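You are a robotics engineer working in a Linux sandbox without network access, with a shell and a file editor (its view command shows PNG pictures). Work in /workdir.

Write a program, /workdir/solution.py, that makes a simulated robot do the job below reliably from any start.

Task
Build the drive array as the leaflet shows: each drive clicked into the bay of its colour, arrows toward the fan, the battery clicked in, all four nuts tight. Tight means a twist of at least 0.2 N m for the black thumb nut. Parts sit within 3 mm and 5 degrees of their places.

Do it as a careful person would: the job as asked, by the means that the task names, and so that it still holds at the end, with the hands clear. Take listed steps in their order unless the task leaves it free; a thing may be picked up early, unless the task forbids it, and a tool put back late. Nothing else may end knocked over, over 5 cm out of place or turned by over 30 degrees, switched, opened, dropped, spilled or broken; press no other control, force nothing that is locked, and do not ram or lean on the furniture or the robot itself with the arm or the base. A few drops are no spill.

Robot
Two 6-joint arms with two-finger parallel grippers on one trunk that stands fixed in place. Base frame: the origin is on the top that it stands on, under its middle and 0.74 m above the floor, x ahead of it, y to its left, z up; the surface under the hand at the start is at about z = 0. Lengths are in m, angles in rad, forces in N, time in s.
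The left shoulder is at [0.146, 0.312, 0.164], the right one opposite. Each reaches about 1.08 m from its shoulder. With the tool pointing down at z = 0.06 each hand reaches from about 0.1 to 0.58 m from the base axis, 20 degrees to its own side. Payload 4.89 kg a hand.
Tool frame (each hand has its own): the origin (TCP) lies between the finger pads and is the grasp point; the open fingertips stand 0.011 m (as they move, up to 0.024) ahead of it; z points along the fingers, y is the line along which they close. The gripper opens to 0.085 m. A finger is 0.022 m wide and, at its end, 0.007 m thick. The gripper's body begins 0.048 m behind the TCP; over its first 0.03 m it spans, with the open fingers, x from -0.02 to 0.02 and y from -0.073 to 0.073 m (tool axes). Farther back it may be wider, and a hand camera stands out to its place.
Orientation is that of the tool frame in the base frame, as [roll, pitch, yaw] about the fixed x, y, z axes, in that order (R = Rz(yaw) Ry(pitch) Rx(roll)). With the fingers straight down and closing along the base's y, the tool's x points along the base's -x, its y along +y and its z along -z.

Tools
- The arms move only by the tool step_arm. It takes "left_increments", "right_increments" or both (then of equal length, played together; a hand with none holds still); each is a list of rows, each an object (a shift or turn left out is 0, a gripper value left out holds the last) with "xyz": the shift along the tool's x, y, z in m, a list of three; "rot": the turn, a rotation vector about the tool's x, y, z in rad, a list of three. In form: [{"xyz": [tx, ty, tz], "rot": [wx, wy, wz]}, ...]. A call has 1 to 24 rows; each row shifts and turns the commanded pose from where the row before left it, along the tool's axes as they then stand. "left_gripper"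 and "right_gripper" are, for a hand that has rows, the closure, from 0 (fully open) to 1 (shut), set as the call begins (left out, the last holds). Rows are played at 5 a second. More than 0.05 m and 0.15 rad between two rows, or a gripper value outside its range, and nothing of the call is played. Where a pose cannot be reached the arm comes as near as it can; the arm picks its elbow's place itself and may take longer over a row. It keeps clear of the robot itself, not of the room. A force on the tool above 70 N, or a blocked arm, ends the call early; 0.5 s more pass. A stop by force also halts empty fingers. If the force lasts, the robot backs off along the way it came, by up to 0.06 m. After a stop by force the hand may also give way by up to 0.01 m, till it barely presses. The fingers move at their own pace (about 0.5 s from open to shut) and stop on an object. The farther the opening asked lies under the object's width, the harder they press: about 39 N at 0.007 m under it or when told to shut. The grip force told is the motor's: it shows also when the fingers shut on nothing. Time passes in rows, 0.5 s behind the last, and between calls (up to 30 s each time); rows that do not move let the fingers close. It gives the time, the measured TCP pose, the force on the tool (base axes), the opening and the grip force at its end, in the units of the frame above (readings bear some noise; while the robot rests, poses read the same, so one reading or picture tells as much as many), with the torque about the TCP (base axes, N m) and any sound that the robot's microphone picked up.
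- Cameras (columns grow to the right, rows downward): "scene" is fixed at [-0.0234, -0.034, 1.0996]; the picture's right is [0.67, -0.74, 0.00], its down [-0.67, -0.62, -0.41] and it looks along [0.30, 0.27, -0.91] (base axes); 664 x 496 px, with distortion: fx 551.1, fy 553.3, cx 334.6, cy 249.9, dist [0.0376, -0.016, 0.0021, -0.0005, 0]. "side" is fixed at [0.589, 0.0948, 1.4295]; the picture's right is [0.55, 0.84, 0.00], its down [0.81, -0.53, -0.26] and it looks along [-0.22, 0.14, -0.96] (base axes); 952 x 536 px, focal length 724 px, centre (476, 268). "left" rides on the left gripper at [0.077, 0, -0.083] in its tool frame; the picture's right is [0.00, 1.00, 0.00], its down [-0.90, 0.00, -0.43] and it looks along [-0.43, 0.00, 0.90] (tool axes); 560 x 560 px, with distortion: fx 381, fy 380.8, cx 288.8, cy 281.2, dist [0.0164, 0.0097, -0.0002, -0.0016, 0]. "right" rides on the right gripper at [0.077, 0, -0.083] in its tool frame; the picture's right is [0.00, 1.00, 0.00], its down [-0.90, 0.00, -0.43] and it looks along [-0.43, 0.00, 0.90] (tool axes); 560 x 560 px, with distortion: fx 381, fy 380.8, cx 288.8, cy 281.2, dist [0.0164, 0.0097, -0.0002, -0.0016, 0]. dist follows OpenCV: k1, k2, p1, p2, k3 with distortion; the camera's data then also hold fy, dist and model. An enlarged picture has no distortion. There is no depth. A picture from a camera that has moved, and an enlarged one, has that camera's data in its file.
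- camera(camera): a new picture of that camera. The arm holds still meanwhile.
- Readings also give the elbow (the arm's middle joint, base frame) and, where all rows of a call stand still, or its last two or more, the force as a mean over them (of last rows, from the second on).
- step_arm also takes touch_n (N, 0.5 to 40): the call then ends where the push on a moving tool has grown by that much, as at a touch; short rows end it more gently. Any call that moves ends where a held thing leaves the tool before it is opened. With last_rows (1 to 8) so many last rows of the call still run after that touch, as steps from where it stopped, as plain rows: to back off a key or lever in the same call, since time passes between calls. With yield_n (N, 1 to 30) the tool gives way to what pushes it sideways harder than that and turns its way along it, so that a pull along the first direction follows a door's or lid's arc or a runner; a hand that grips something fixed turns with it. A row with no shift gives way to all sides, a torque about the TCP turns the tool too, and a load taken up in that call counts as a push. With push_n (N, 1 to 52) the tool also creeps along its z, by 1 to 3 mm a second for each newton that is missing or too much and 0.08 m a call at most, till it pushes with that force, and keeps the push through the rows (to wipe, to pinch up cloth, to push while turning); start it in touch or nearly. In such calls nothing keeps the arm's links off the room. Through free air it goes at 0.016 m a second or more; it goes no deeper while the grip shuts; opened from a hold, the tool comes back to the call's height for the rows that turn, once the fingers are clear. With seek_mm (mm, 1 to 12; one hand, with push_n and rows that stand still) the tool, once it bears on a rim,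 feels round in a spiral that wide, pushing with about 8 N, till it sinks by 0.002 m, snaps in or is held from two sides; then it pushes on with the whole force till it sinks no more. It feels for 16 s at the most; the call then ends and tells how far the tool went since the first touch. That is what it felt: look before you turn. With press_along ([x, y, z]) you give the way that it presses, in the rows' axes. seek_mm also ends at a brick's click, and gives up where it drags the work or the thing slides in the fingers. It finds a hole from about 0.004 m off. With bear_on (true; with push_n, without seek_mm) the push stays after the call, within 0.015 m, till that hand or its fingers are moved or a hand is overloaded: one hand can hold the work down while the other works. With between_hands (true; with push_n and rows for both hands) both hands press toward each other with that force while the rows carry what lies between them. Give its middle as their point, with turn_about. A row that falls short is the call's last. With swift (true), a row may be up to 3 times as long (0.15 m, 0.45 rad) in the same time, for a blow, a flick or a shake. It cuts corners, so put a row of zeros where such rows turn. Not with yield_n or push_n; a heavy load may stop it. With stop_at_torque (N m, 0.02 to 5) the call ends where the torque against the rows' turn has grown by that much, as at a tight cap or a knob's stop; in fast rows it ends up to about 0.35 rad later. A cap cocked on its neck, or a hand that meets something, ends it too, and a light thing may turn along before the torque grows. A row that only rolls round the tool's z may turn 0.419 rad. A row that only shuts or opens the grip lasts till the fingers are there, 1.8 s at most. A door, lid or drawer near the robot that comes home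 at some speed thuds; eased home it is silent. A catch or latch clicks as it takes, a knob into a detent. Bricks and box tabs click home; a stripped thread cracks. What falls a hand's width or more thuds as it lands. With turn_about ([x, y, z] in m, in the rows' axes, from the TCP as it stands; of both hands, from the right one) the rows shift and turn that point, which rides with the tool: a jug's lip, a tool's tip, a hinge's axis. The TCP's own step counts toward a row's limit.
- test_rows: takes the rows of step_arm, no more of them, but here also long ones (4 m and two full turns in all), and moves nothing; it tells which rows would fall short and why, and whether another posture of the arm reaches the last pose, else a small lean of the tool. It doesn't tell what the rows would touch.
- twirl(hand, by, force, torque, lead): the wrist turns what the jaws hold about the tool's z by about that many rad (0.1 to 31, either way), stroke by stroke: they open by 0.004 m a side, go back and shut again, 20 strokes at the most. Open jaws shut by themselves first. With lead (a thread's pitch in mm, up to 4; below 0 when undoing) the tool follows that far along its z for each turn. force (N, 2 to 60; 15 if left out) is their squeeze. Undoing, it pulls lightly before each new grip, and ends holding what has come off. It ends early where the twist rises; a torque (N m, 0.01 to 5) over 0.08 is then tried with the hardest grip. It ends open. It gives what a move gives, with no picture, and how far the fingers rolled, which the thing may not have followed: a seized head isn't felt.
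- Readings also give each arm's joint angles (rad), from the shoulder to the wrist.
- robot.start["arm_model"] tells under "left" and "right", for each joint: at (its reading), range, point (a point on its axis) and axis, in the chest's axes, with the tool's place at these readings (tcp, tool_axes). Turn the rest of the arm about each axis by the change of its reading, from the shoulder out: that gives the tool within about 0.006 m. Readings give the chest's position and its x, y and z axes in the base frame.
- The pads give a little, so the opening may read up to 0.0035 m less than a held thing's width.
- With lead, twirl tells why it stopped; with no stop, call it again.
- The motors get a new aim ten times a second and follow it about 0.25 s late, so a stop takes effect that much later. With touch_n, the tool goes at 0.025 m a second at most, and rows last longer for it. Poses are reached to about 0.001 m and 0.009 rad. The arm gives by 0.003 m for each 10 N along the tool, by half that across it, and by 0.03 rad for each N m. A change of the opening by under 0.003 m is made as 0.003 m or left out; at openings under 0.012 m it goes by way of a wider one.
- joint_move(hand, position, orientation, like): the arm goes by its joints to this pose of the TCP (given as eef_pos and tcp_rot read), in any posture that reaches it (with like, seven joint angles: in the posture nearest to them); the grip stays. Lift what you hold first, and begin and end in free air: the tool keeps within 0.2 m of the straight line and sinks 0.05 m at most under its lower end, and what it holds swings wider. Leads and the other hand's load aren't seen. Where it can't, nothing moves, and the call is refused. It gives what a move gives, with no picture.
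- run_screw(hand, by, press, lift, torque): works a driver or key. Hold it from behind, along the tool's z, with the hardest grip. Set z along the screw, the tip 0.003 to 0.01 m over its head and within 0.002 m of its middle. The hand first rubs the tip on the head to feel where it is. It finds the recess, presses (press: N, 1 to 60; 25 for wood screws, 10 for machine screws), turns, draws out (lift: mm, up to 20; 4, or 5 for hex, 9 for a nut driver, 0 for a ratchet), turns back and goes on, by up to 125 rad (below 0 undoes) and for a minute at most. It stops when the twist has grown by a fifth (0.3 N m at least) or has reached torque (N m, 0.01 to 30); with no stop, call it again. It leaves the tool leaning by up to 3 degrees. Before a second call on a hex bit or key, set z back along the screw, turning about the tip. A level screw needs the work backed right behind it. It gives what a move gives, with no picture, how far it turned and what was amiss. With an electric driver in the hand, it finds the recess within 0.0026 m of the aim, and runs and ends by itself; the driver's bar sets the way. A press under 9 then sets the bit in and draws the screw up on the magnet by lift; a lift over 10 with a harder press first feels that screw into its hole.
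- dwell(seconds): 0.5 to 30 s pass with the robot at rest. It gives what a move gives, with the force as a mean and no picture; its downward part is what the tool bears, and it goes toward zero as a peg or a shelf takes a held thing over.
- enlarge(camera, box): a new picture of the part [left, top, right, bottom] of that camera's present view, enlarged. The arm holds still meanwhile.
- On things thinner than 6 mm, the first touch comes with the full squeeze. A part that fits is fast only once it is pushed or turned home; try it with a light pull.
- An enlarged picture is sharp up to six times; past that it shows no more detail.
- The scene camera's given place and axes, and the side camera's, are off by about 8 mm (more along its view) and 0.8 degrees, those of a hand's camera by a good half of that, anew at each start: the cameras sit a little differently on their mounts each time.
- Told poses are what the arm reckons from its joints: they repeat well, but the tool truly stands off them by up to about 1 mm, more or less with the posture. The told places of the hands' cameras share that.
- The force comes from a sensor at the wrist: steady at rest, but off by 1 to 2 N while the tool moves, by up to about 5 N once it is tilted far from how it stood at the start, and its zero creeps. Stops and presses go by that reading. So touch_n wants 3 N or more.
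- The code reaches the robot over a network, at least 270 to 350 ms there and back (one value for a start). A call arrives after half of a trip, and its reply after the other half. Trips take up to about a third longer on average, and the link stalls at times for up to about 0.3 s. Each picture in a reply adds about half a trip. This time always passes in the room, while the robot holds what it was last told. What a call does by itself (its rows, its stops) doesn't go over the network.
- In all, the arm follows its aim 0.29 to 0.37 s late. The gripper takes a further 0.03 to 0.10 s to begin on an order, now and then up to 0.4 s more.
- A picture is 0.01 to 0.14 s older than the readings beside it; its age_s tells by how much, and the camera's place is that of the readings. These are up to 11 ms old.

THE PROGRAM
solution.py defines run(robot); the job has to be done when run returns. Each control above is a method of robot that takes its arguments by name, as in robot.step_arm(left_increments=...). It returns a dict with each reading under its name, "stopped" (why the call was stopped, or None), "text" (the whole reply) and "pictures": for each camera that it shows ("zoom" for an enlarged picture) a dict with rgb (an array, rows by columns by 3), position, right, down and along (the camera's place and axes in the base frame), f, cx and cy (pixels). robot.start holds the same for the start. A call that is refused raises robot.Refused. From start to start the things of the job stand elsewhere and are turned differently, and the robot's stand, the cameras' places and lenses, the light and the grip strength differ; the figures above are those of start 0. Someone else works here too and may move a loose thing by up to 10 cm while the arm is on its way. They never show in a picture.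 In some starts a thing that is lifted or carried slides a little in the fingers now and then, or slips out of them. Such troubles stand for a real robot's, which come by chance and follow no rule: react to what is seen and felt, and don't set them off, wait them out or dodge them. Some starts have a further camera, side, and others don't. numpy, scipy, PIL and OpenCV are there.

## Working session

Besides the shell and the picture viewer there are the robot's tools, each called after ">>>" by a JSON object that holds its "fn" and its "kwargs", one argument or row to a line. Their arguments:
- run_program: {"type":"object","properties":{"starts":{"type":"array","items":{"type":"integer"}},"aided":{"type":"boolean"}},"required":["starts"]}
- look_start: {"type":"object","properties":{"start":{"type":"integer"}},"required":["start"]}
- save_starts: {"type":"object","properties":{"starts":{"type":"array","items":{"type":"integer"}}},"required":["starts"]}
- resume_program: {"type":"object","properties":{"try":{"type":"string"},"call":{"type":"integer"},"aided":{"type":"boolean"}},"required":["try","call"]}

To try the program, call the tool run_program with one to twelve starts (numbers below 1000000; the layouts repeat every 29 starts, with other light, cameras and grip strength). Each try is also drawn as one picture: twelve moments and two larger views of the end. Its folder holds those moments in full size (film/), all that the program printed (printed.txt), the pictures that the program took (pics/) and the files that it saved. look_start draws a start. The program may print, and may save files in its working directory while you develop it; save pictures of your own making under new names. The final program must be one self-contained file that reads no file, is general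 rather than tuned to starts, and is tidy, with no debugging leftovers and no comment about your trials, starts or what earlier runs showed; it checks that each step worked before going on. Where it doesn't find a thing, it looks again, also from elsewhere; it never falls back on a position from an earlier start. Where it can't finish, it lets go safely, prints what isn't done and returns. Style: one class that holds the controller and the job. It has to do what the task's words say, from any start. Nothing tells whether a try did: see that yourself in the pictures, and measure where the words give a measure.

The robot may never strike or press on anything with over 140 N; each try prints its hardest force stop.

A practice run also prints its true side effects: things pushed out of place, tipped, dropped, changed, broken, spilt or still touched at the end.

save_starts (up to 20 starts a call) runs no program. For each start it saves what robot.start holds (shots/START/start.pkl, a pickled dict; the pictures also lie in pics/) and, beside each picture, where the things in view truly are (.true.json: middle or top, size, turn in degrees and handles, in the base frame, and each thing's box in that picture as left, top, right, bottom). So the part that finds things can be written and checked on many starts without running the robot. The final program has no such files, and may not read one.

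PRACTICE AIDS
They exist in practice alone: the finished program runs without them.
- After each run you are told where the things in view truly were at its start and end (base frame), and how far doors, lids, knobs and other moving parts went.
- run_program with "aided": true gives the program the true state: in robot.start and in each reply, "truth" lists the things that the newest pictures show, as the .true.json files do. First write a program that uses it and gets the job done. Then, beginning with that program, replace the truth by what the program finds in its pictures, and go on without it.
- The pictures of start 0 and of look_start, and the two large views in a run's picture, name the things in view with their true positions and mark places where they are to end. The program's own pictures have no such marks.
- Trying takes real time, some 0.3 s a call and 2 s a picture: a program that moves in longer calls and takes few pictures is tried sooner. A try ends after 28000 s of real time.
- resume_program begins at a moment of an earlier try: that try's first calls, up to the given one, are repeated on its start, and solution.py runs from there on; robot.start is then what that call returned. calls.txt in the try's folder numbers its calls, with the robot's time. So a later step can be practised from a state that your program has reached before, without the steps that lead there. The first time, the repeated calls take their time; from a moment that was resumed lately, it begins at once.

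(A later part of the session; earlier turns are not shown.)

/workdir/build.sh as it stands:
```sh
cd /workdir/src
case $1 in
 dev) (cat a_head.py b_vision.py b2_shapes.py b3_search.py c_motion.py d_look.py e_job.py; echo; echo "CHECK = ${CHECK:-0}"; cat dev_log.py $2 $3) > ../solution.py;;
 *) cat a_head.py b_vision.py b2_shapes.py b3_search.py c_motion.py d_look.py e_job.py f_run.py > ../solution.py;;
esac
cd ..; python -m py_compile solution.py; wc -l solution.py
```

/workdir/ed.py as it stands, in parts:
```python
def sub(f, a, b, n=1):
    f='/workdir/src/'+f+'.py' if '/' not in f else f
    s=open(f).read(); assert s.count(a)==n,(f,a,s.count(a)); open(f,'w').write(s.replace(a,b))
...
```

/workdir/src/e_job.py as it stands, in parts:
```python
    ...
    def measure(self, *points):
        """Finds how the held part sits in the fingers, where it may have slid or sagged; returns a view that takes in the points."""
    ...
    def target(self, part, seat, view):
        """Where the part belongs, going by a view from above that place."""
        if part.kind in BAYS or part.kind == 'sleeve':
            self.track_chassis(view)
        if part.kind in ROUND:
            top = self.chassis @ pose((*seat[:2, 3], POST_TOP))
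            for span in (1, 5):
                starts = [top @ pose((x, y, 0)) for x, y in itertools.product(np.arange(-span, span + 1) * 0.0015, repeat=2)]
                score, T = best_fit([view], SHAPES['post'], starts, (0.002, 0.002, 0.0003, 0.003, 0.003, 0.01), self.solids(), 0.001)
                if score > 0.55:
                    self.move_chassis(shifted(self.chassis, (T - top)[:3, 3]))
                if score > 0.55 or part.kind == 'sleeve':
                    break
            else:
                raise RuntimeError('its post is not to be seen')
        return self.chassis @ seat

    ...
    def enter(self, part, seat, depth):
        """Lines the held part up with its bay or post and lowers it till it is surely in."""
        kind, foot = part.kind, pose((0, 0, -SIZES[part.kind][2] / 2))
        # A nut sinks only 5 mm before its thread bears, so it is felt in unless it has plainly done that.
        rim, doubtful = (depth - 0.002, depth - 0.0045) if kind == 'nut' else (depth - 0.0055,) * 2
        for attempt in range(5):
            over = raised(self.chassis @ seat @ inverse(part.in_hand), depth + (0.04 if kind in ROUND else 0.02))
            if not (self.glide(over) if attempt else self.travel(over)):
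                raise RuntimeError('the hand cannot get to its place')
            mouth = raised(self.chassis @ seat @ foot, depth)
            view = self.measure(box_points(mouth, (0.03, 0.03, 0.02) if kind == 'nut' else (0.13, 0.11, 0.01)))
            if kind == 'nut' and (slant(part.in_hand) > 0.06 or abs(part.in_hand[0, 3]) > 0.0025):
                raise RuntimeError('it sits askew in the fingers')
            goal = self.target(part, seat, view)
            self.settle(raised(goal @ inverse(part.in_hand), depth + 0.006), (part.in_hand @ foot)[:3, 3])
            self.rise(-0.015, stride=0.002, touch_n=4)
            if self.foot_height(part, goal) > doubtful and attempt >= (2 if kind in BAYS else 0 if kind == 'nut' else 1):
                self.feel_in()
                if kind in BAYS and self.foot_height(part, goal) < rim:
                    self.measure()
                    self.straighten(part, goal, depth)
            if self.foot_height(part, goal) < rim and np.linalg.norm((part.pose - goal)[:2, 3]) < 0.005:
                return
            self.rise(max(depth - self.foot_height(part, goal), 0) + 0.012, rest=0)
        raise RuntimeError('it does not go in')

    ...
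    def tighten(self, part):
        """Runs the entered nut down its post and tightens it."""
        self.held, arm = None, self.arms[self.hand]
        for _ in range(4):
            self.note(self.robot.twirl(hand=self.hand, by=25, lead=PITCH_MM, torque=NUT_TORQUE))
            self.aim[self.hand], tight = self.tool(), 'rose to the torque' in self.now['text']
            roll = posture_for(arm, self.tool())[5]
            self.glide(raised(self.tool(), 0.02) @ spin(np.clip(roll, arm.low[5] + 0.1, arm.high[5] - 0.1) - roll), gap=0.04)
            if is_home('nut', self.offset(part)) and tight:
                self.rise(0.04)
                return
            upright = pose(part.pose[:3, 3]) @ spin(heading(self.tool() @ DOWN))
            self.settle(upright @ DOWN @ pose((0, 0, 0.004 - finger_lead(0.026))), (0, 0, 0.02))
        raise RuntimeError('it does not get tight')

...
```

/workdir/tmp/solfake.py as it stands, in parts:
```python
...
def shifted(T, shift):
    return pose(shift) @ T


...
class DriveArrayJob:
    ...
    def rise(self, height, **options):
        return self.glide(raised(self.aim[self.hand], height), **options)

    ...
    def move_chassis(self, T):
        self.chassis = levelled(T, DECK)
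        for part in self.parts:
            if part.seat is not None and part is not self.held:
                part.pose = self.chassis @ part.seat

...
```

```bash
cd /workdir; cat src/b_vision.py src/b2_shapes.py
```

```text
# ---------------------------------------------------------------- pictures

def told_pose(picture):
    """The camera's pose as the robot tells it: x to the picture's right, y down, z along the view."""
    axes = np.array([picture['right'], picture['down'], picture['along']]).T
    return pose(picture['position'], Rotation.from_matrix(axes).as_rotvec())


def make_view(picture, correction, balls):
    """An undistorted picture with its camera, its edges, and the pixels that the robot (balls that cover it) leaves clear."""
    smooth = cv2.GaussianBlur(picture['rgb'].astype(np.float32), (0, 0), np.clip(picture['f'] / 1000, 0.7, 1.5))
    view = Record(told=told_pose(picture), camera=told_pose(picture) @ correction, f=picture['f'], rgb=smooth, edges=edge_field(smooth),
                  centre=np.array([picture['cx'], picture['cy']]) - 0.5)
    covered = np.zeros(smooth.shape[:2], np.uint8)
    for pixel, depth, radius in zip(project(view, balls[:, :3]), apply(inverse(view.camera), balls[:, :3])[:, 2], balls[:, 3]):
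        if depth > 1.5 * radius:
            cv2.circle(covered, pixel.round().astype(int).tolist(), int(view.f * radius / depth), 1, -1)
    view.clear = covered == 0
    return view


def brightness(rgb):
    return np.maximum(np.maximum(rgb[..., 0], rgb[..., 1]), rgb[..., 2])


def edge_field(rgb):
    """Squared colour gradients at twice their angle, so that their sign drops out, relative to the brightness around."""
    gx, gy = (cv2.Sobel(rgb, -1, *order, scale=1 / 8) for order in ((1, 0), (0, 1)))
    level = cv2.GaussianBlur(brightness(rgb), (0, 0), 5) + 25
    return np.stack([dot(gx, gx) - dot(gy, gy), 2 * dot(gx, gy)], -1) / level[..., None] ** 2


def project(view, points):
    seen = apply(inverse(view.camera), points)
    return view.f * seen[..., :2] / np.maximum(seen[..., 2:], 1e-3) + view.centre


def on_level(view, pixels, height):
    """Where the rays through pixels meet a level plane."""
    rays = np.concatenate([(pixels - view.centre) / view.f, np.ones_like(pixels[..., :1])], -1) @ view.camera[:3, :3].T
    return view.camera[:3, 3] + rays * (height - view.camera[2, 3]) / rays[..., 2:]


def in_frame(view, pixels, border=3):
    return np.all((pixels > border) & (pixels < np.array(view.rgb.shape[1::-1]) - 1 - border), axis=-1)


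def look_up(image, pixels):
    grid = np.atleast_3d(pixels[None] if pixels.ndim == 2 else pixels).astype(np.float32)
    return cv2.remap(image, grid, None, cv2.INTER_LINEAR).reshape(*pixels.shape[:-1], -1)


def hue_match(rgb, colour):
    """From 0 to 1, how well pixels fit one of the kit's strong colours."""
    hue, saturation, value = np.moveaxis(cv2.cvtColor(np.float32(rgb).reshape(1, -1, 3), cv2.COLOR_RGB2HSV)[0], -1, 0)
    middle, width, least = HUES[colour]
    match = np.clip(1.5 - np.abs((hue - middle + 180) % 360 - 180) / width, 0, 1) * np.clip((saturation - least) / 0.1 + 0.5, 0, 1)
    return (match * (value > 20)).reshape(np.shape(rgb)[:-1])


def label_places():
    return [(colour, np.array([side * LABEL_X, BAYS[colour], 0])) for colour in DRIVES for side in (-1, 1)]


def find_labels(view):
    """The chassis' pose and the pixels of its colour labels, as (pose, {label number: pixel}); None if not seen."""
    blobs, grain = [], (view.camera[2, 3] - DECK) / view.f
    for colour in DRIVES:
        mask = (hue_match(view.rgb, colour) > 0.5).astype(np.uint8)
        for contour in cv2.findContours(mask, cv2.RETR_EXTERNAL, cv2.CHAIN_APPROX_NONE)[0]:
            if len(contour) > 12 and in_frame(view, contour).all():
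                rim = on_level(view, contour[:, 0].astype(float), DECK)[:, :2].astype(np.float32) * 1000
                sides, moments = np.sort(cv2.minAreaRect(rim)[1]), cv2.moments(rim)
                if np.allclose(sides / 1000 + grain, LABEL, rtol=0.2, atol=grain) and moments['m00'] > 0.75 * sides.prod():
                    blobs.append((colour, np.array([moments['m10'], moments['m01'], 0]) / moments['m00'] / 1000 + UP * DECK))
    places = label_places()
    pairs = [(k, spot) for k, (colour, _) in enumerate(places) for seen, spot in blobs if seen == colour]
    best = None, {}
    for (i, a), (j, b) in itertools.combinations(pairs, 2):
        seen, drawn = b - a, places[j][1] - places[i][1]
        if np.linalg.norm(drawn) > 0.06 and abs(np.linalg.norm(seen) / np.linalg.norm(drawn) - 1) < 0.08:
            T = pose((a + b) / 2) @ spin(np.arctan2(*seen[1::-1]) - np.arctan2(*drawn[1::-1])) @ pose(-(places[i][1] + places[j][1]) / 2)
            found = {k: project(view, spot) for k, spot in pairs if np.linalg.norm(apply(T, places[k][1]) - spot) < 0.006}
            if len(found) > len(best[1]):
                best = T, found
    return best if len(best[1]) >= 5 else None


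def fit_mount(views):
    """The error in the camera's told place, and the chassis' pose, from several views of the labels."""
    sightings = [(view, *found) for view in views if (found := find_labels(view))]
    if len(sightings) < 3:
        return None
    first, places = sightings[0][1], np.array([place for _, place in label_places()])

    def misfit(x):
        correction, chassis = pose(x[:3], x[3:6]), shifted(first @ spin(x[9]), x[6:9])
        rows = [x[:6] / [0.02, 0.02, 0.02, 0.03, 0.03, 0.03], [x[8] / 0.003]]
        for view, _, found in sightings:
            seen = apply(inverse(view.told @ correction) @ chassis, places[list(found)])
            rows.append(((seen[:, :2] - (np.array(list(found.values())) - view.centre) / view.f * seen[:, 2:]) * 1000).ravel())
        return np.concatenate(rows)

    fit = least_squares(misfit, np.zeros(10), x_scale=0.001, loss='soft_l1', f_scale=0.5)
    return pose(fit.x[:3], fit.x[3:6]), shifted(first @ spin(fit.x[9]), fit.x[6:9]), np.median(np.abs(fit.fun[7:])) / 1000


# ---------------------------------------------------------------- shapes, and fitting them to edges in pictures

def ring(diameter, count=24):
    angles = (np.arange(count) + 0.5) * 2 * np.pi / count
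    return np.stack([np.cos(angles), np.sin(angles)], 1) * diameter / 2


def oblong(width, length):
    return np.array([(1, 1), (-1, 1), (-1, -1), (1, -1)]) * (width / 2, length / 2)


def sides_of(outline, height):
    """Starts, ends and outward normals of the sides of a level outline."""
    starts = np.c_[outline, np.full(len(outline), height)]
    ends = np.roll(starts, -1, 0)
    return starts, ends, unit(np.cross(ends - starts, UP))


def edge(start, end, first, second, chamfer=0.0, smooth=False):
    """Rows of samples along an edge: point, direction, the normals of its two faces, chamfer, smoothness."""
    length = np.linalg.norm(end - start)
    count = max(1, round(np.sqrt(length / 0.0008) - 1.2))
    return [np.r_[start + (end - start) * (k + 0.5) / count, (end - start) / length, first, second, chamfer, smooth]
            for k in range(count)]


def mark(outline, height, normal=UP):
    """The edges of a print or a hole on a level face."""
    return [row for start, end, _ in zip(*sides_of(outline, height)) for row in edge(start, end, normal, normal)], []


def prism(outline, low, high, chamfer=0.0):
    """The edges of an upright prism, and the planes that bound it."""
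    starts, ends, normals = sides_of(outline, low)
    lift, rows = UP * (high - low), []
    for start, end, normal, before in zip(starts, ends, normals, np.roll(normals, 1, 0)):
        rows += edge(start, end, normal, -UP, chamfer) + edge(start + lift, end + lift, normal, UP, chamfer)
        rows += edge(start, start + lift, normal, before, chamfer, len(outline) > 4)
    return rows, [np.r_[np.c_[normals, dot(normals, starts)], [(0, 0, 1, high), (0, 0, -1, -low)]]]


def shape(*pieces):
    return Record(edges=np.array([row for rows, _ in pieces for row in rows]), solids=[solid for _, solids in pieces for solid in solids])


def arrows():
    return [np.array([(0, -0.0048), (0.0076, 0.0046), (-0.0076, 0.0046)]) + (x, 0) for x in (-0.0227, 0, 0.0227)]


def make_shapes():
    shapes = {}
    for kind in BAYS:
        width, thickness, height = SIZES[kind]
        prints = [mark(arrow, height / 2) for arrow in arrows() if kind in DRIVES]
        shapes[kind] = shape(prism(oblong(width, thickness), -height / 2, height / 2, 0.0013), *prints)
    for kind, body in (('sleeve', [prism(ring(0.016), -0.043, 0.043)]),
                       ('nut', [prism(ring(0.027, 12), -0.004, 0.008), prism(ring(0.0144, 12), -0.008, -0.004)])):
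        shapes[kind] = shape(*body, *(mark(ring(0.007, 12), end * SIZES[kind][2] / 2, end * UP) for end in (-1, 1)))
    holes = [mark(ring(0.008, 12) + post, side * 0.0015, side * UP) for post in POSTS for side in (-1, 1)]
    handle = prism(oblong(*HANDLE[:2]), HANDLE_TOP - HANDLE[2] - 0.0015, HANDLE_TOP - 0.0015, 0.0032)
    shapes['plate'], shapes['handle'] = shape(prism(oblong(*SIZES['plate'][:2]), -0.0015, 0.0015), *holes, handle), shape(handle)
    slots = [mark(oblong(*np.add(SIZES[kind][:2], 0.0016)) + (0, y), 0) for kind, y in BAYS.items()]
    labels = [mark(oblong(*LABEL) + place[:2], 0) for _, place in label_places()]
    posts = [piece for post in POSTS for piece in (prism(ring(0.006, 16) + post, 0, POST_TOP - 0.001), mark(ring(0.0043, 12) + post, POST_TOP))]
    shapes['chassis'] = shape(*slots, *labels, *posts, mark(oblong(*CHASSIS[:2]), 0))
    shapes['post'] = shape(prism(ring(0.006, 16), -0.011, -0.001), mark(ring(0.0043, 12), 0))
    return shapes


def box_solid(T, size):
    normals = np.r_[T[:3, :3].T, -T[:3, :3].T]
    return np.c_[normals, normals @ T[:3, 3] + np.tile(size, 2) / 2]


def hidden(points, eye, solids):
    """Which points are hidden from the eye by convex solids, each given as rows of (normal, offset)."""
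    if not len(solids) or not len(points):
        return np.zeros(len(points), bool)
    planes, firsts = np.concatenate(solids), np.cumsum([0] + [len(solid) for solid in solids[:-1]])
    rate, room = (eye - points) @ planes[:, :3].T + 1e-12, planes[:, 3] - points @ planes[:, :3].T
    enter = np.maximum.reduceat(np.where(rate < 0, room / rate, 0), firsts, axis=1)
    leave = np.minimum.reduceat(np.where(rate > 0, room / rate, 1), firsts, axis=1)
    return np.any(np.maximum(enter, 0) < leave, axis=1)


def in_sight(view, points, solids):
    """Which points are in the picture, and hidden neither by the robot nor by the solids."""
    pixels = project(view, points)
    seen = in_frame(view, pixels) & (apply(inverse(view.camera), points)[:, 2] > 0.03)
    seen[seen] = view.clear[tuple(pixels[seen, ::-1].round().astype(int).T)]
    seen[seen] = ~hidden(points[seen], view.camera[:3, 3], solids)
    return seen


def visible_edges(view, form, T, solids):
    """Points, directions and weights of the edge samples of a shape at pose T that a view shows."""
    point, along, first, second = np.split(form.edges[:, :12], 4, axis=1)
    chamfer, smooth = form.edges[:, 12:13], form.edges[:, 13] > 0
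    eye = apply(inverse(T), view.camera[:3, 3])
    ray = unit(eye - point)
    facing = np.stack([dot(first, ray), dot(second, ray)])
    outline = facing.min(0) <= 0
    inward = np.where(outline[:, None], np.where((np.abs(facing[0]) < np.abs(facing[1]))[:, None], second, first), (first + second) / 2)
    point = point - chamfer * inward
    seen = (facing.max(0) > 0) & (outline | ~smooth) & (np.abs(dot(along, ray)) < 0.998)
    seen[seen] = ~hidden(point[seen], eye, [solid - (0, 0, 0, 0.0012) for solid in form.solids])
    seen[seen] = in_sight(view, apply(T, point[seen]), solids)
    return point[seen], along[seen], np.where(outline | (chamfer[:, 0] == 0), 1, 0.3)[seen]


def nearby_edges(view, form, T, solids, reach):
    """For each visible sample: how a move of the shape shifts it across its edge, and the picture's edges within reach."""
    point, along, weight = visible_edges(view, form, T, solids)
    if len(point) < 3:
        return None
    M = inverse(view.camera) @ T
    seen = apply(M, point)
    plane = unit(np.cross(seen, along @ M[:3, :3].T))
    across, grain = unit(plane[:, :2]), seen[:, 2] * np.linalg.norm(plane[:, :2], axis=1) / view.f
    steps = np.arange(-(half := min(int(reach / grain.min()) + 3, 70)), half + 1.0)
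    found = look_up(view.edges, project(view, apply(T, point))[:, None] + steps[:, None] * across[:, None])
    x, y = across.T[..., None]
    strength = np.sqrt(np.maximum(found[..., 0] * (x * x - y * y) + found[..., 1] * 2 * x * y, 0))
    before, peak, after = strength[:, :-2], strength[:, 1:-1], strength[:, 2:]
    place = steps[1:-1] + np.clip((after - before) / (2 * (2 * peak - before - after) + 1e-9), -0.5, 0.5)
    normal = plane @ M[:3, :3]
    return Record(motion=np.c_[normal, np.cross(point, normal)], weight=weight, grain=grain[:, None], offset=place * grain[:, None],
                  trust=((peak > before) & (peak >= after)) * peak ** 2 / (peak ** 2 + FAINT ** 2), contrast=peak)


def fit_shape(views, form, start, give, solids=(), reach=0.003):
    """The pose near the start at which a shape's edges lie on those in the views; give is how freely it moves, in its own axes."""
    T, stiffness = start, np.diag(1 / np.array(give) ** 2)
    for widths in np.geomspace(reach, 0.0003, 12).reshape(3, 4):
        sights = [sight for view in views if (sight := nearby_edges(view, form, T, solids, 2.5 * widths[0]))]
        moved, move = np.concatenate(step_between(start, T)), np.zeros(6)
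        for width in widths:
            matrix, vector = stiffness.copy(), -stiffness @ moved
            for sight in sights:
                spread = np.maximum(width, 0.7 * sight.grain)
                pull = sight.trust * sight.contrast ** 0.5 * np.exp(-0.5 * ((sight.offset - (sight.motion @ move)[:, None]) / spread) ** 2)
                total = pull.sum(1) + 1e-9
                weighted = sight.motion.T * sight.weight * total / (total + 0.05) / spread[:, 0] ** 2 / 4
                matrix += weighted @ sight.motion
                vector += weighted @ (dot(pull, sight.offset) / total)
            move = np.linalg.solve(matrix, vector)
        T = T @ pose(move[:3], move[3:])
    return T


def support(views, form, T, solids=()):
    """From 0 to 1, how much of what should be seen of a shape's edges the views do show."""
    shown = due = 0
    for view in views:
        if sight := nearby_edges(view, form, T, solids, 0.001):
            near = np.exp(-0.5 * (sight.offset / np.maximum(0.0005, 0.8 * sight.grain)) ** 2)
            shown, due = shown + sight.weight @ (sight.trust * near).max(1), due + sight.weight.sum()
    return shown / (due + 5)


def best_fit(views, form, starts, give, solids=(), reach=0.003):
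    """The best supported of the fits from several starts, as (support, pose)."""
    fits = [fit_shape(views, form, start, give, solids, reach) for start in starts]
    scores = [support(views, form, T, solids) for T in fits]
    return max(scores), fits[np.argmax(scores)]


SHAPES = make_shapes()
```

```bash
cd /workdir; cat src/d_look.py
```

```text
    # ------------------------------------------------------------ looking

    def viewpoint(self, point, distance, yaw, tilt):
        """The tool pose from which the camera sees a point, clear of the fingers; tilt 0 looks straight down."""
        mount = self.mount[self.hand]
        turned = spin(yaw) @ DOWN @ lean(np.arcsin(-mount[0, 2]) - tilt)
        return shifted(turned, point - apply(turned @ mount, unit(np.array([0, -0.15, 1])) * distance))

    def facing(self, point):
        return np.arctan2(*(point - self.arms[self.hand].base)[1::-1])

    def go_and_see(self, viewpoints):
        """Takes the camera to the first of the viewpoints that it can get to."""
        spare = self.clearance(self.hand, viewpoints, OPEN, self.obstacles())
        return any(self.travel(viewpoints[k], OPEN) for k in np.flatnonzero(spare > 0.004)[:6])

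    def photo(self, points=None):
        """A view from the working hand's camera, enlarged round the points if any are given."""
        hand, lens = self.hand, self.lens[self.hand]
        extent = np.array(lens['rgb'].shape[1::-1])
        middle, half = extent / 2, extent.min() / 2
        if points is not None:
            seen = apply(inverse(self.tool() @ self.mount[hand] @ self.correction[hand]), points)
            pixels = np.clip(lens['f'] * seen[:, :2] / np.maximum(seen[:, 2:], 0.01) + (lens['cx'], lens['cy']), 0, extent)
            half = np.clip(np.ptp(pixels, axis=0).max() / 2, half / 5, half)
            middle = np.clip((pixels.min(0) + pixels.max(0)) / 2, half, extent - half)
        picture = self.robot.enlarge(camera=hand, box=[int(side) for side in (*(middle - half), *(middle + half))])['pictures']['zoom']
        tool, balls = told_pose(picture) @ inverse(self.mount[hand]), hand_balls(self.opening())[3:]
        covers = [np.c_[apply(tool, balls[:, :3]), balls[:, 3]]]
        for side, arm in self.arms.items():
            centres, radii = capsule_balls(skeleton(arm, posture_for(arm, self.aim[side]))[1][:2])
            covers.append(np.c_[centres[0], radii * 0.8])
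        view = make_view(picture, self.correction[hand], np.concatenate(covers))
        view.tool = tool
        return view

    def surroundings(self, part, margin):
        return np.concatenate([box_points(T, np.add(size, 2 * margin)) for T, size in part_boxes(part.kind, part.pose)])

    def solids(self, without=None):
        """What may hide a part from the camera."""
        known = boxes_of(part for part in self.parts if part is not without and part.sure)
        return [box_solid(*box) for box in self.fixtures() + known]

    def find_chassis(self):
        """Looks along the table for the chassis' colour labels."""
        for distance, y in itertools.product((0.42, 0.5), (0.2, 0.05, 0.35, -0.1, -0.25)):
            point = np.array([0.26, y, DECK])
            if self.go_and_see([self.viewpoint(point, distance, self.facing(point), tilt) for tilt in (0.15, 0.35)]):
                if found := find_labels(self.photo()):
                    self.chassis, self.bench = found[0], raised(found[0], -DECK)
                    return
        raise RuntimeError('the chassis is not to be seen')

    def calibrate(self):
        """Finds how the camera truly sits on the hand, from views with the labels in different parts of the picture."""
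        labels = apply(self.chassis, [(x, y, 0) for x in (-0.07, 0.07) for y in (-0.045, 0.095)])
        stations = [(-1.5, 0.3, 0.3, 0), (-0.8, 0.15, 0.34, 0.11), (0, 0.55, 0.3, 0), (0, 0.15, 0.34, -0.11),
                    (0.8, 0.3, 0.38, 0.12), (1.5, 0.1, 0.28, 0), (1.2, 0.15, 0.34, -0.11)]
        views = []
        for extra in (0, 0.05):
            for turn, tilt, distance, aside in stations:
                yaw = self.facing(labels.mean(0)) + turn + 6 * extra
                point = labels.mean(0) + apply(spin(yaw), (0, aside, 0))
                if self.go_and_see([self.viewpoint(point, distance + extra + back, yaw, t) for back in (0, 0.06) for t in (tilt, 0.45, 0.1)]):
                    views.append(self.photo(labels))
            fit = fit_mount(views)
            if fit and fit[2] < 0.0005:
                self.correction[self.hand], self.chassis, self.bench = fit[0], levelled(fit[1], DECK), levelled(fit[1], 0)
                return
        raise RuntimeError(f'the {self.hand} camera gets no good views of the chassis')

    def track_chassis(self, view):
        """Brings the chassis' pose up to date from a view; it is not fixed to the board."""
        solids = [box_solid(*box) for box in boxes_of(self.parts)]
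        give = (0.002, 0.002, 0.0007, 0.003, 0.003, 0.01)
        score, T = best_fit([view], SHAPES['chassis'], [self.chassis], give, solids, 0.002)
        if score < 0.55:
            starts = [self.chassis @ pose((x, y, 0)) for x, y in itertools.product((-0.005, 0, 0.005), repeat=2)]
            score, T = best_fit([view], SHAPES['chassis'], starts, give, solids, 0.004)
        if score > 0.5:
            self.move_chassis(T)

    def move_chassis(self, T):
        self.chassis = levelled(T, DECK)
        for part in self.parts:
            if part.seat is not None and part is not self.held:
                part.pose = self.chassis @ part.seat

    def survey(self):
        """Views of the whole table."""
        views = []
        for x, y in [(0.13, y) for y in (0.27, 0.09, -0.09, -0.27, -0.42)] + [(-0.1, y) for y in (-0.42, -0.27, -0.09, 0.09, 0.27)]:
            point = apply(self.bench, (x, y, 0))
            if self.go_and_see([self.viewpoint(point, 0.45, self.facing(point) + turn, tilt) for tilt in (0.1, 0.3, 0.5, 0.7, -0.15)
                                for turn in (0, 1.57, -1.57, 2.6)]):
                views.append(self.photo())
        return views, np.array([self.bench[:2, 3] - (0.36, 0.55), self.bench[:2, 3] + (0.33, 0.43)])

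    def views_round(self, point, distance, frame):
        """Views of a point from three sides, enlarged round the frame's points; the other hand helps out where it has to."""
        views = []
        for _ in HANDS:
            side = np.copysign(1, posture_for(self.arms[self.hand], self.aim[self.hand])[5])
            for turn in side * np.array([-1.6, 0, 1.6, 2.6, -2.6]):
                if len(views) < 3 and self.go_and_see([self.viewpoint(point, distance + back, self.facing(point) + turn + extra, tilt)
                                                       for back in (0, 0.07, 0.14) for tilt in (0.5, 0.25, 0.7) for extra in (0, 0.5, -0.5)]):
                    views.append(self.photo(frame))
            if len(views) >= 2:
                break
            self.change_hands()
        return views

    def end_view(self, part):
        """A low view of one end of a lying part, if the camera can get there."""
        ends = [(apply(part.pose, end * UP * SIZES[part.kind][2] / 2), np.arctan2(*-end * part.pose[1::-1, 2])) for end in (1, -1)]
        viewpoints = [self.viewpoint(point, 0.28, yaw + turn, tilt) for tilt in (0.85, 0.65) for turn in (0, 0.5, -0.5) for point, yaw in ends]
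        return [self.photo(self.surroundings(part, 0.02))] if self.go_and_see(viewpoints) else []

    def is_possible(self, kind, T, without=None):
        """Whether a part could lie at T: neither up in the air nor inside a floor or a known part."""
        points = apply(T, SHAPES[kind].edges[:, :3])
        known = self.floors() + boxes_of(part for part in self.parts if part is not without and part.sure)
        known += self.fixtures() if kind == 'sleeve' and slant(T) > 1 else []
        return points[:, 2].min() < DECK + POST_TOP + 0.01 and box_gaps(points, known).min() > -0.005

    def is_new(self, kind, T):
        """Whether a sighting is clear of the chassis, the parts already known and the decoys."""
        known = self.fixtures()[-1:] + boxes_of(self.parts) + [(decoy.pose, (0.02,) * 3) for decoy in self.decoys if decoy.kind == kind]
        return box_gaps(np.array([(*T[:2, 3], max(T[2, 3], BOARD_TOP))]), known)[0] > 0.004

    def sightings(self, views, area, kind, wanted, solids):
        """Loose parts of a kind that the views show, as (support, pose), the likeliest first."""
        if kind == 'nut':
            found = nut_guesses(views, area, (0, BOARD_TOP), 12)
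            for plate in (part for part in self.parts if part.kind == 'plate' and part.seat is not None):
                above = nut_guesses(views, area, (plate.pose[2, 3] + 0.0015,), 8)
                found = [(score, T) for score, T in found if np.any(np.abs(apply(inverse(plate.pose), T[:3, 3])[:2]) > (0.07, 0.14))]
                found += [(score, T) for score, T in above if np.all(np.abs(apply(inverse(plate.pose), T[:3, 3])[:2]) < (0.065, 0.135))]
            found = [(score - 0.25 * (apply(inverse(self.bench), T[:3, 3])[1] < -0.38), T) for score, T in found if score > 0.3]
            return [(score, T) for score, T in distinct(found, 0.015) if self.is_new(kind, T)][:wanted + 3]
        for anyhow in (False, True):
            found = [(score, T) for score, T in find_parts(views, area, kind, solids, anyhow)
                     if score > 0.45 and self.is_new(kind, T) and self.is_possible(kind, T)][:wanted]
            if len(found) == wanted and all(score > 0.57 for score, _ in found):
                break
        return found

    def scan(self, views, area, kinds):
        """Enters the loose parts of these kinds that the views show, in place of those that were thought to be in the area."""
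        for kind in kinds:
            self.parts = [part for part in self.parts if part.kind != kind or part.seat is not None or
                          not np.all((part.pose[:2, 3] > area[0]) & (part.pose[:2, 3] < area[1]))]
            wanted = sum(STEPS, ()).count(kind) - sum(part.kind == kind and part.sure for part in self.parts)
            for score, T in self.sightings(views, area, kind, max(wanted, 1), self.solids()) if views else []:
                self.parts.append(Record(kind=kind, pose=T, seat=None, support=score, sure=kind != 'nut' and score > 0.57 and slant(T) < 0.06))

    def inspect(self, part):
        """Looks closely at a part that may lie any way up. False if it is not there."""
        centre, nut = part.pose[:3, 3], part.kind == 'nut'
        views = self.views_round(centre, 0.2 if nut else 0.3, self.surroundings(part, 0.02))
        if not views:
            return False
        solids = self.solids(part)
        if nut:
            score, T = fit_nut(views, part.pose, solids)
        else:
            give = (0.005, 0.005, 0.005, 0.1, 0.1, 0.1)
            found = [best_fit(views, SHAPES[part.kind], [part.pose], give, solids, 0.004)]
            if found[0][0] < 0.75:
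                found += find_parts(views, square(centre, 0.09), part.kind, solids, True)
            score, T = max(((score * self.is_possible(part.kind, T, part), T) for score, T in found), key=lambda fit: fit[0])
        part.support, part.sure = score, score > (0.68 if nut else 0.6)
        if part.sure:
            part.pose = T
            if part.kind in DRIVES and slant(T) > 0.9:
                views += self.end_view(part)
            part.pose = right_way(views, part.kind, T, solids)
        return part.sure

    def forget(self, part):
        self.parts = [other for other in self.parts if other is not part]

    def look_again(self, part):
        """Looks for a part round the place where it was last known to be."""
        centre = part.pose[:3, 3] * (1, 1, 0)
        self.forget(part)
        self.scan(self.views_round(centre, 0.4, None), square(centre, 0.16 if part.kind == 'nut' else 0.25), [part.kind])

    def find(self, kind):
        """A loose part of this kind whose pose is known; searches ever more widely for one."""
        for search in range(4):
            if search > 1:
                self.change_hands()
                self.decoys = self.decoys if search == 2 else []
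            if search:
                self.scan(*self.survey(), [kind])
            for part in sorted((part for part in self.parts if part.kind == kind and part.seat is None), key=lambda part: part.support < 0.62):
                if part.sure or self.inspect(part):
                    return part
                self.forget(part)
                self.decoys.append(part)
        return None
```

```bash
cd /workdir; cp -r src tmp/src_026; cat ed.py; python - <<'E'
from ed import *
sub('e_job',"""        # A nut sinks only 5 mm before its thread bears, so it is felt in unless it has plainly done that.
        rim, doubtful = (depth - 0.002, depth - 0.0045) if kind == 'nut' else (depth - 0.0055,) * 2
""","""        # A nut sinks under 5 mm before its thread bears, and may give in the fingers; it is felt in unless it is plainly on.
        rim, doubtful = (depth - 0.002, depth - 0.0035) if kind == 'nut' else (depth - 0.0055,) * 2
""")
sub('e_job',"""            self.rise(-0.015, stride=0.002, touch_n=4)
""","""            self.rise(-0.015, stride=0.002, touch_n=4)
            if kind == 'nut':
                self.measure()
""")
sub('e_job',"for span in (1, 5):","for span in (1, 5, 10):")
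sub('e_job','''        """Runs the entered nut down its post and tightens it."""
        self.held, arm = None, self.arms[self.hand]
        for _ in range(4):
''','''        """Runs the entered nut down its post and tightens it, following the chassis where that shifts it."""
        self.held, arm = None, self.arms[self.hand]
        for _ in range(4):
            self.move_chassis(shifted(self.chassis, (part.pose - self.chassis @ part.seat)[:3, 3]))
''')
E
bash build.sh dev; cat fk.sh; OMP_NUM_THREADS=1 timeout 500 bash fk.sh 4 24
```

```text
def sub(f, a, b, n=1):
    f='/workdir/src/'+f+'.py' if '/' not in f else f
    s=open(f).read(); assert s.count(a)==n,(f,a,s.count(a)); open(f,'w').write(s.replace(a,b))
def method(f, name, new):
    import re
    f='/workdir/src/'+f+'.py'; s=open(f).read()
    m=re.search(r'^    def '+name+r'\(.*?(?=^    def |^    # ---|\Z)',s,re.S|re.M); assert m,name
    tail='\n' if m.group(0).endswith('\n\n') else ''
    open(f,'w').write(s[:m.start()]+(new.strip('\n')+'\n'+tail if new else '')+s[m.end():])
1798 solution.py
cd /workdir; export OMP_NUM_THREADS=1
cp solution.py tmp/solfake.py
echo "$@" | tr ' ' '\n' | xargs -P2 -I{} sh -c 'python fake.py {} 2>&1 | tail -12; grep -hE "FEWVIEWS|CALVIEWS|NUTVIEWS|== turn_up" tmp/f{}/log.txt | cut -c1-45 | tr "\n" ";"; echo'
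24 The drive array is built.
24 clock 831 calls 239 pics 92 cpu 63
CALVIEWS 7;CALVIEWS 7;NUTVIEWS 3;NUTVIEWS 3;NUTVIEWS 3;NUTVIEWS 3;
4 The drive array is built.
4 clock 942 calls 270 pics 105 cpu 96
CALVIEWS 7;CALVIEWS 7;===== turn_up fan [392.0 -304.0 31.0] y-107.0;NUTVIEWS 3;NUTVIEWS 3;NUTVIEWS 3;===== turn_up nut [113.0 -40.0 8.0] y0.0 t0.0;NUTVIEWS 3;NUTVIEWS 3;
```

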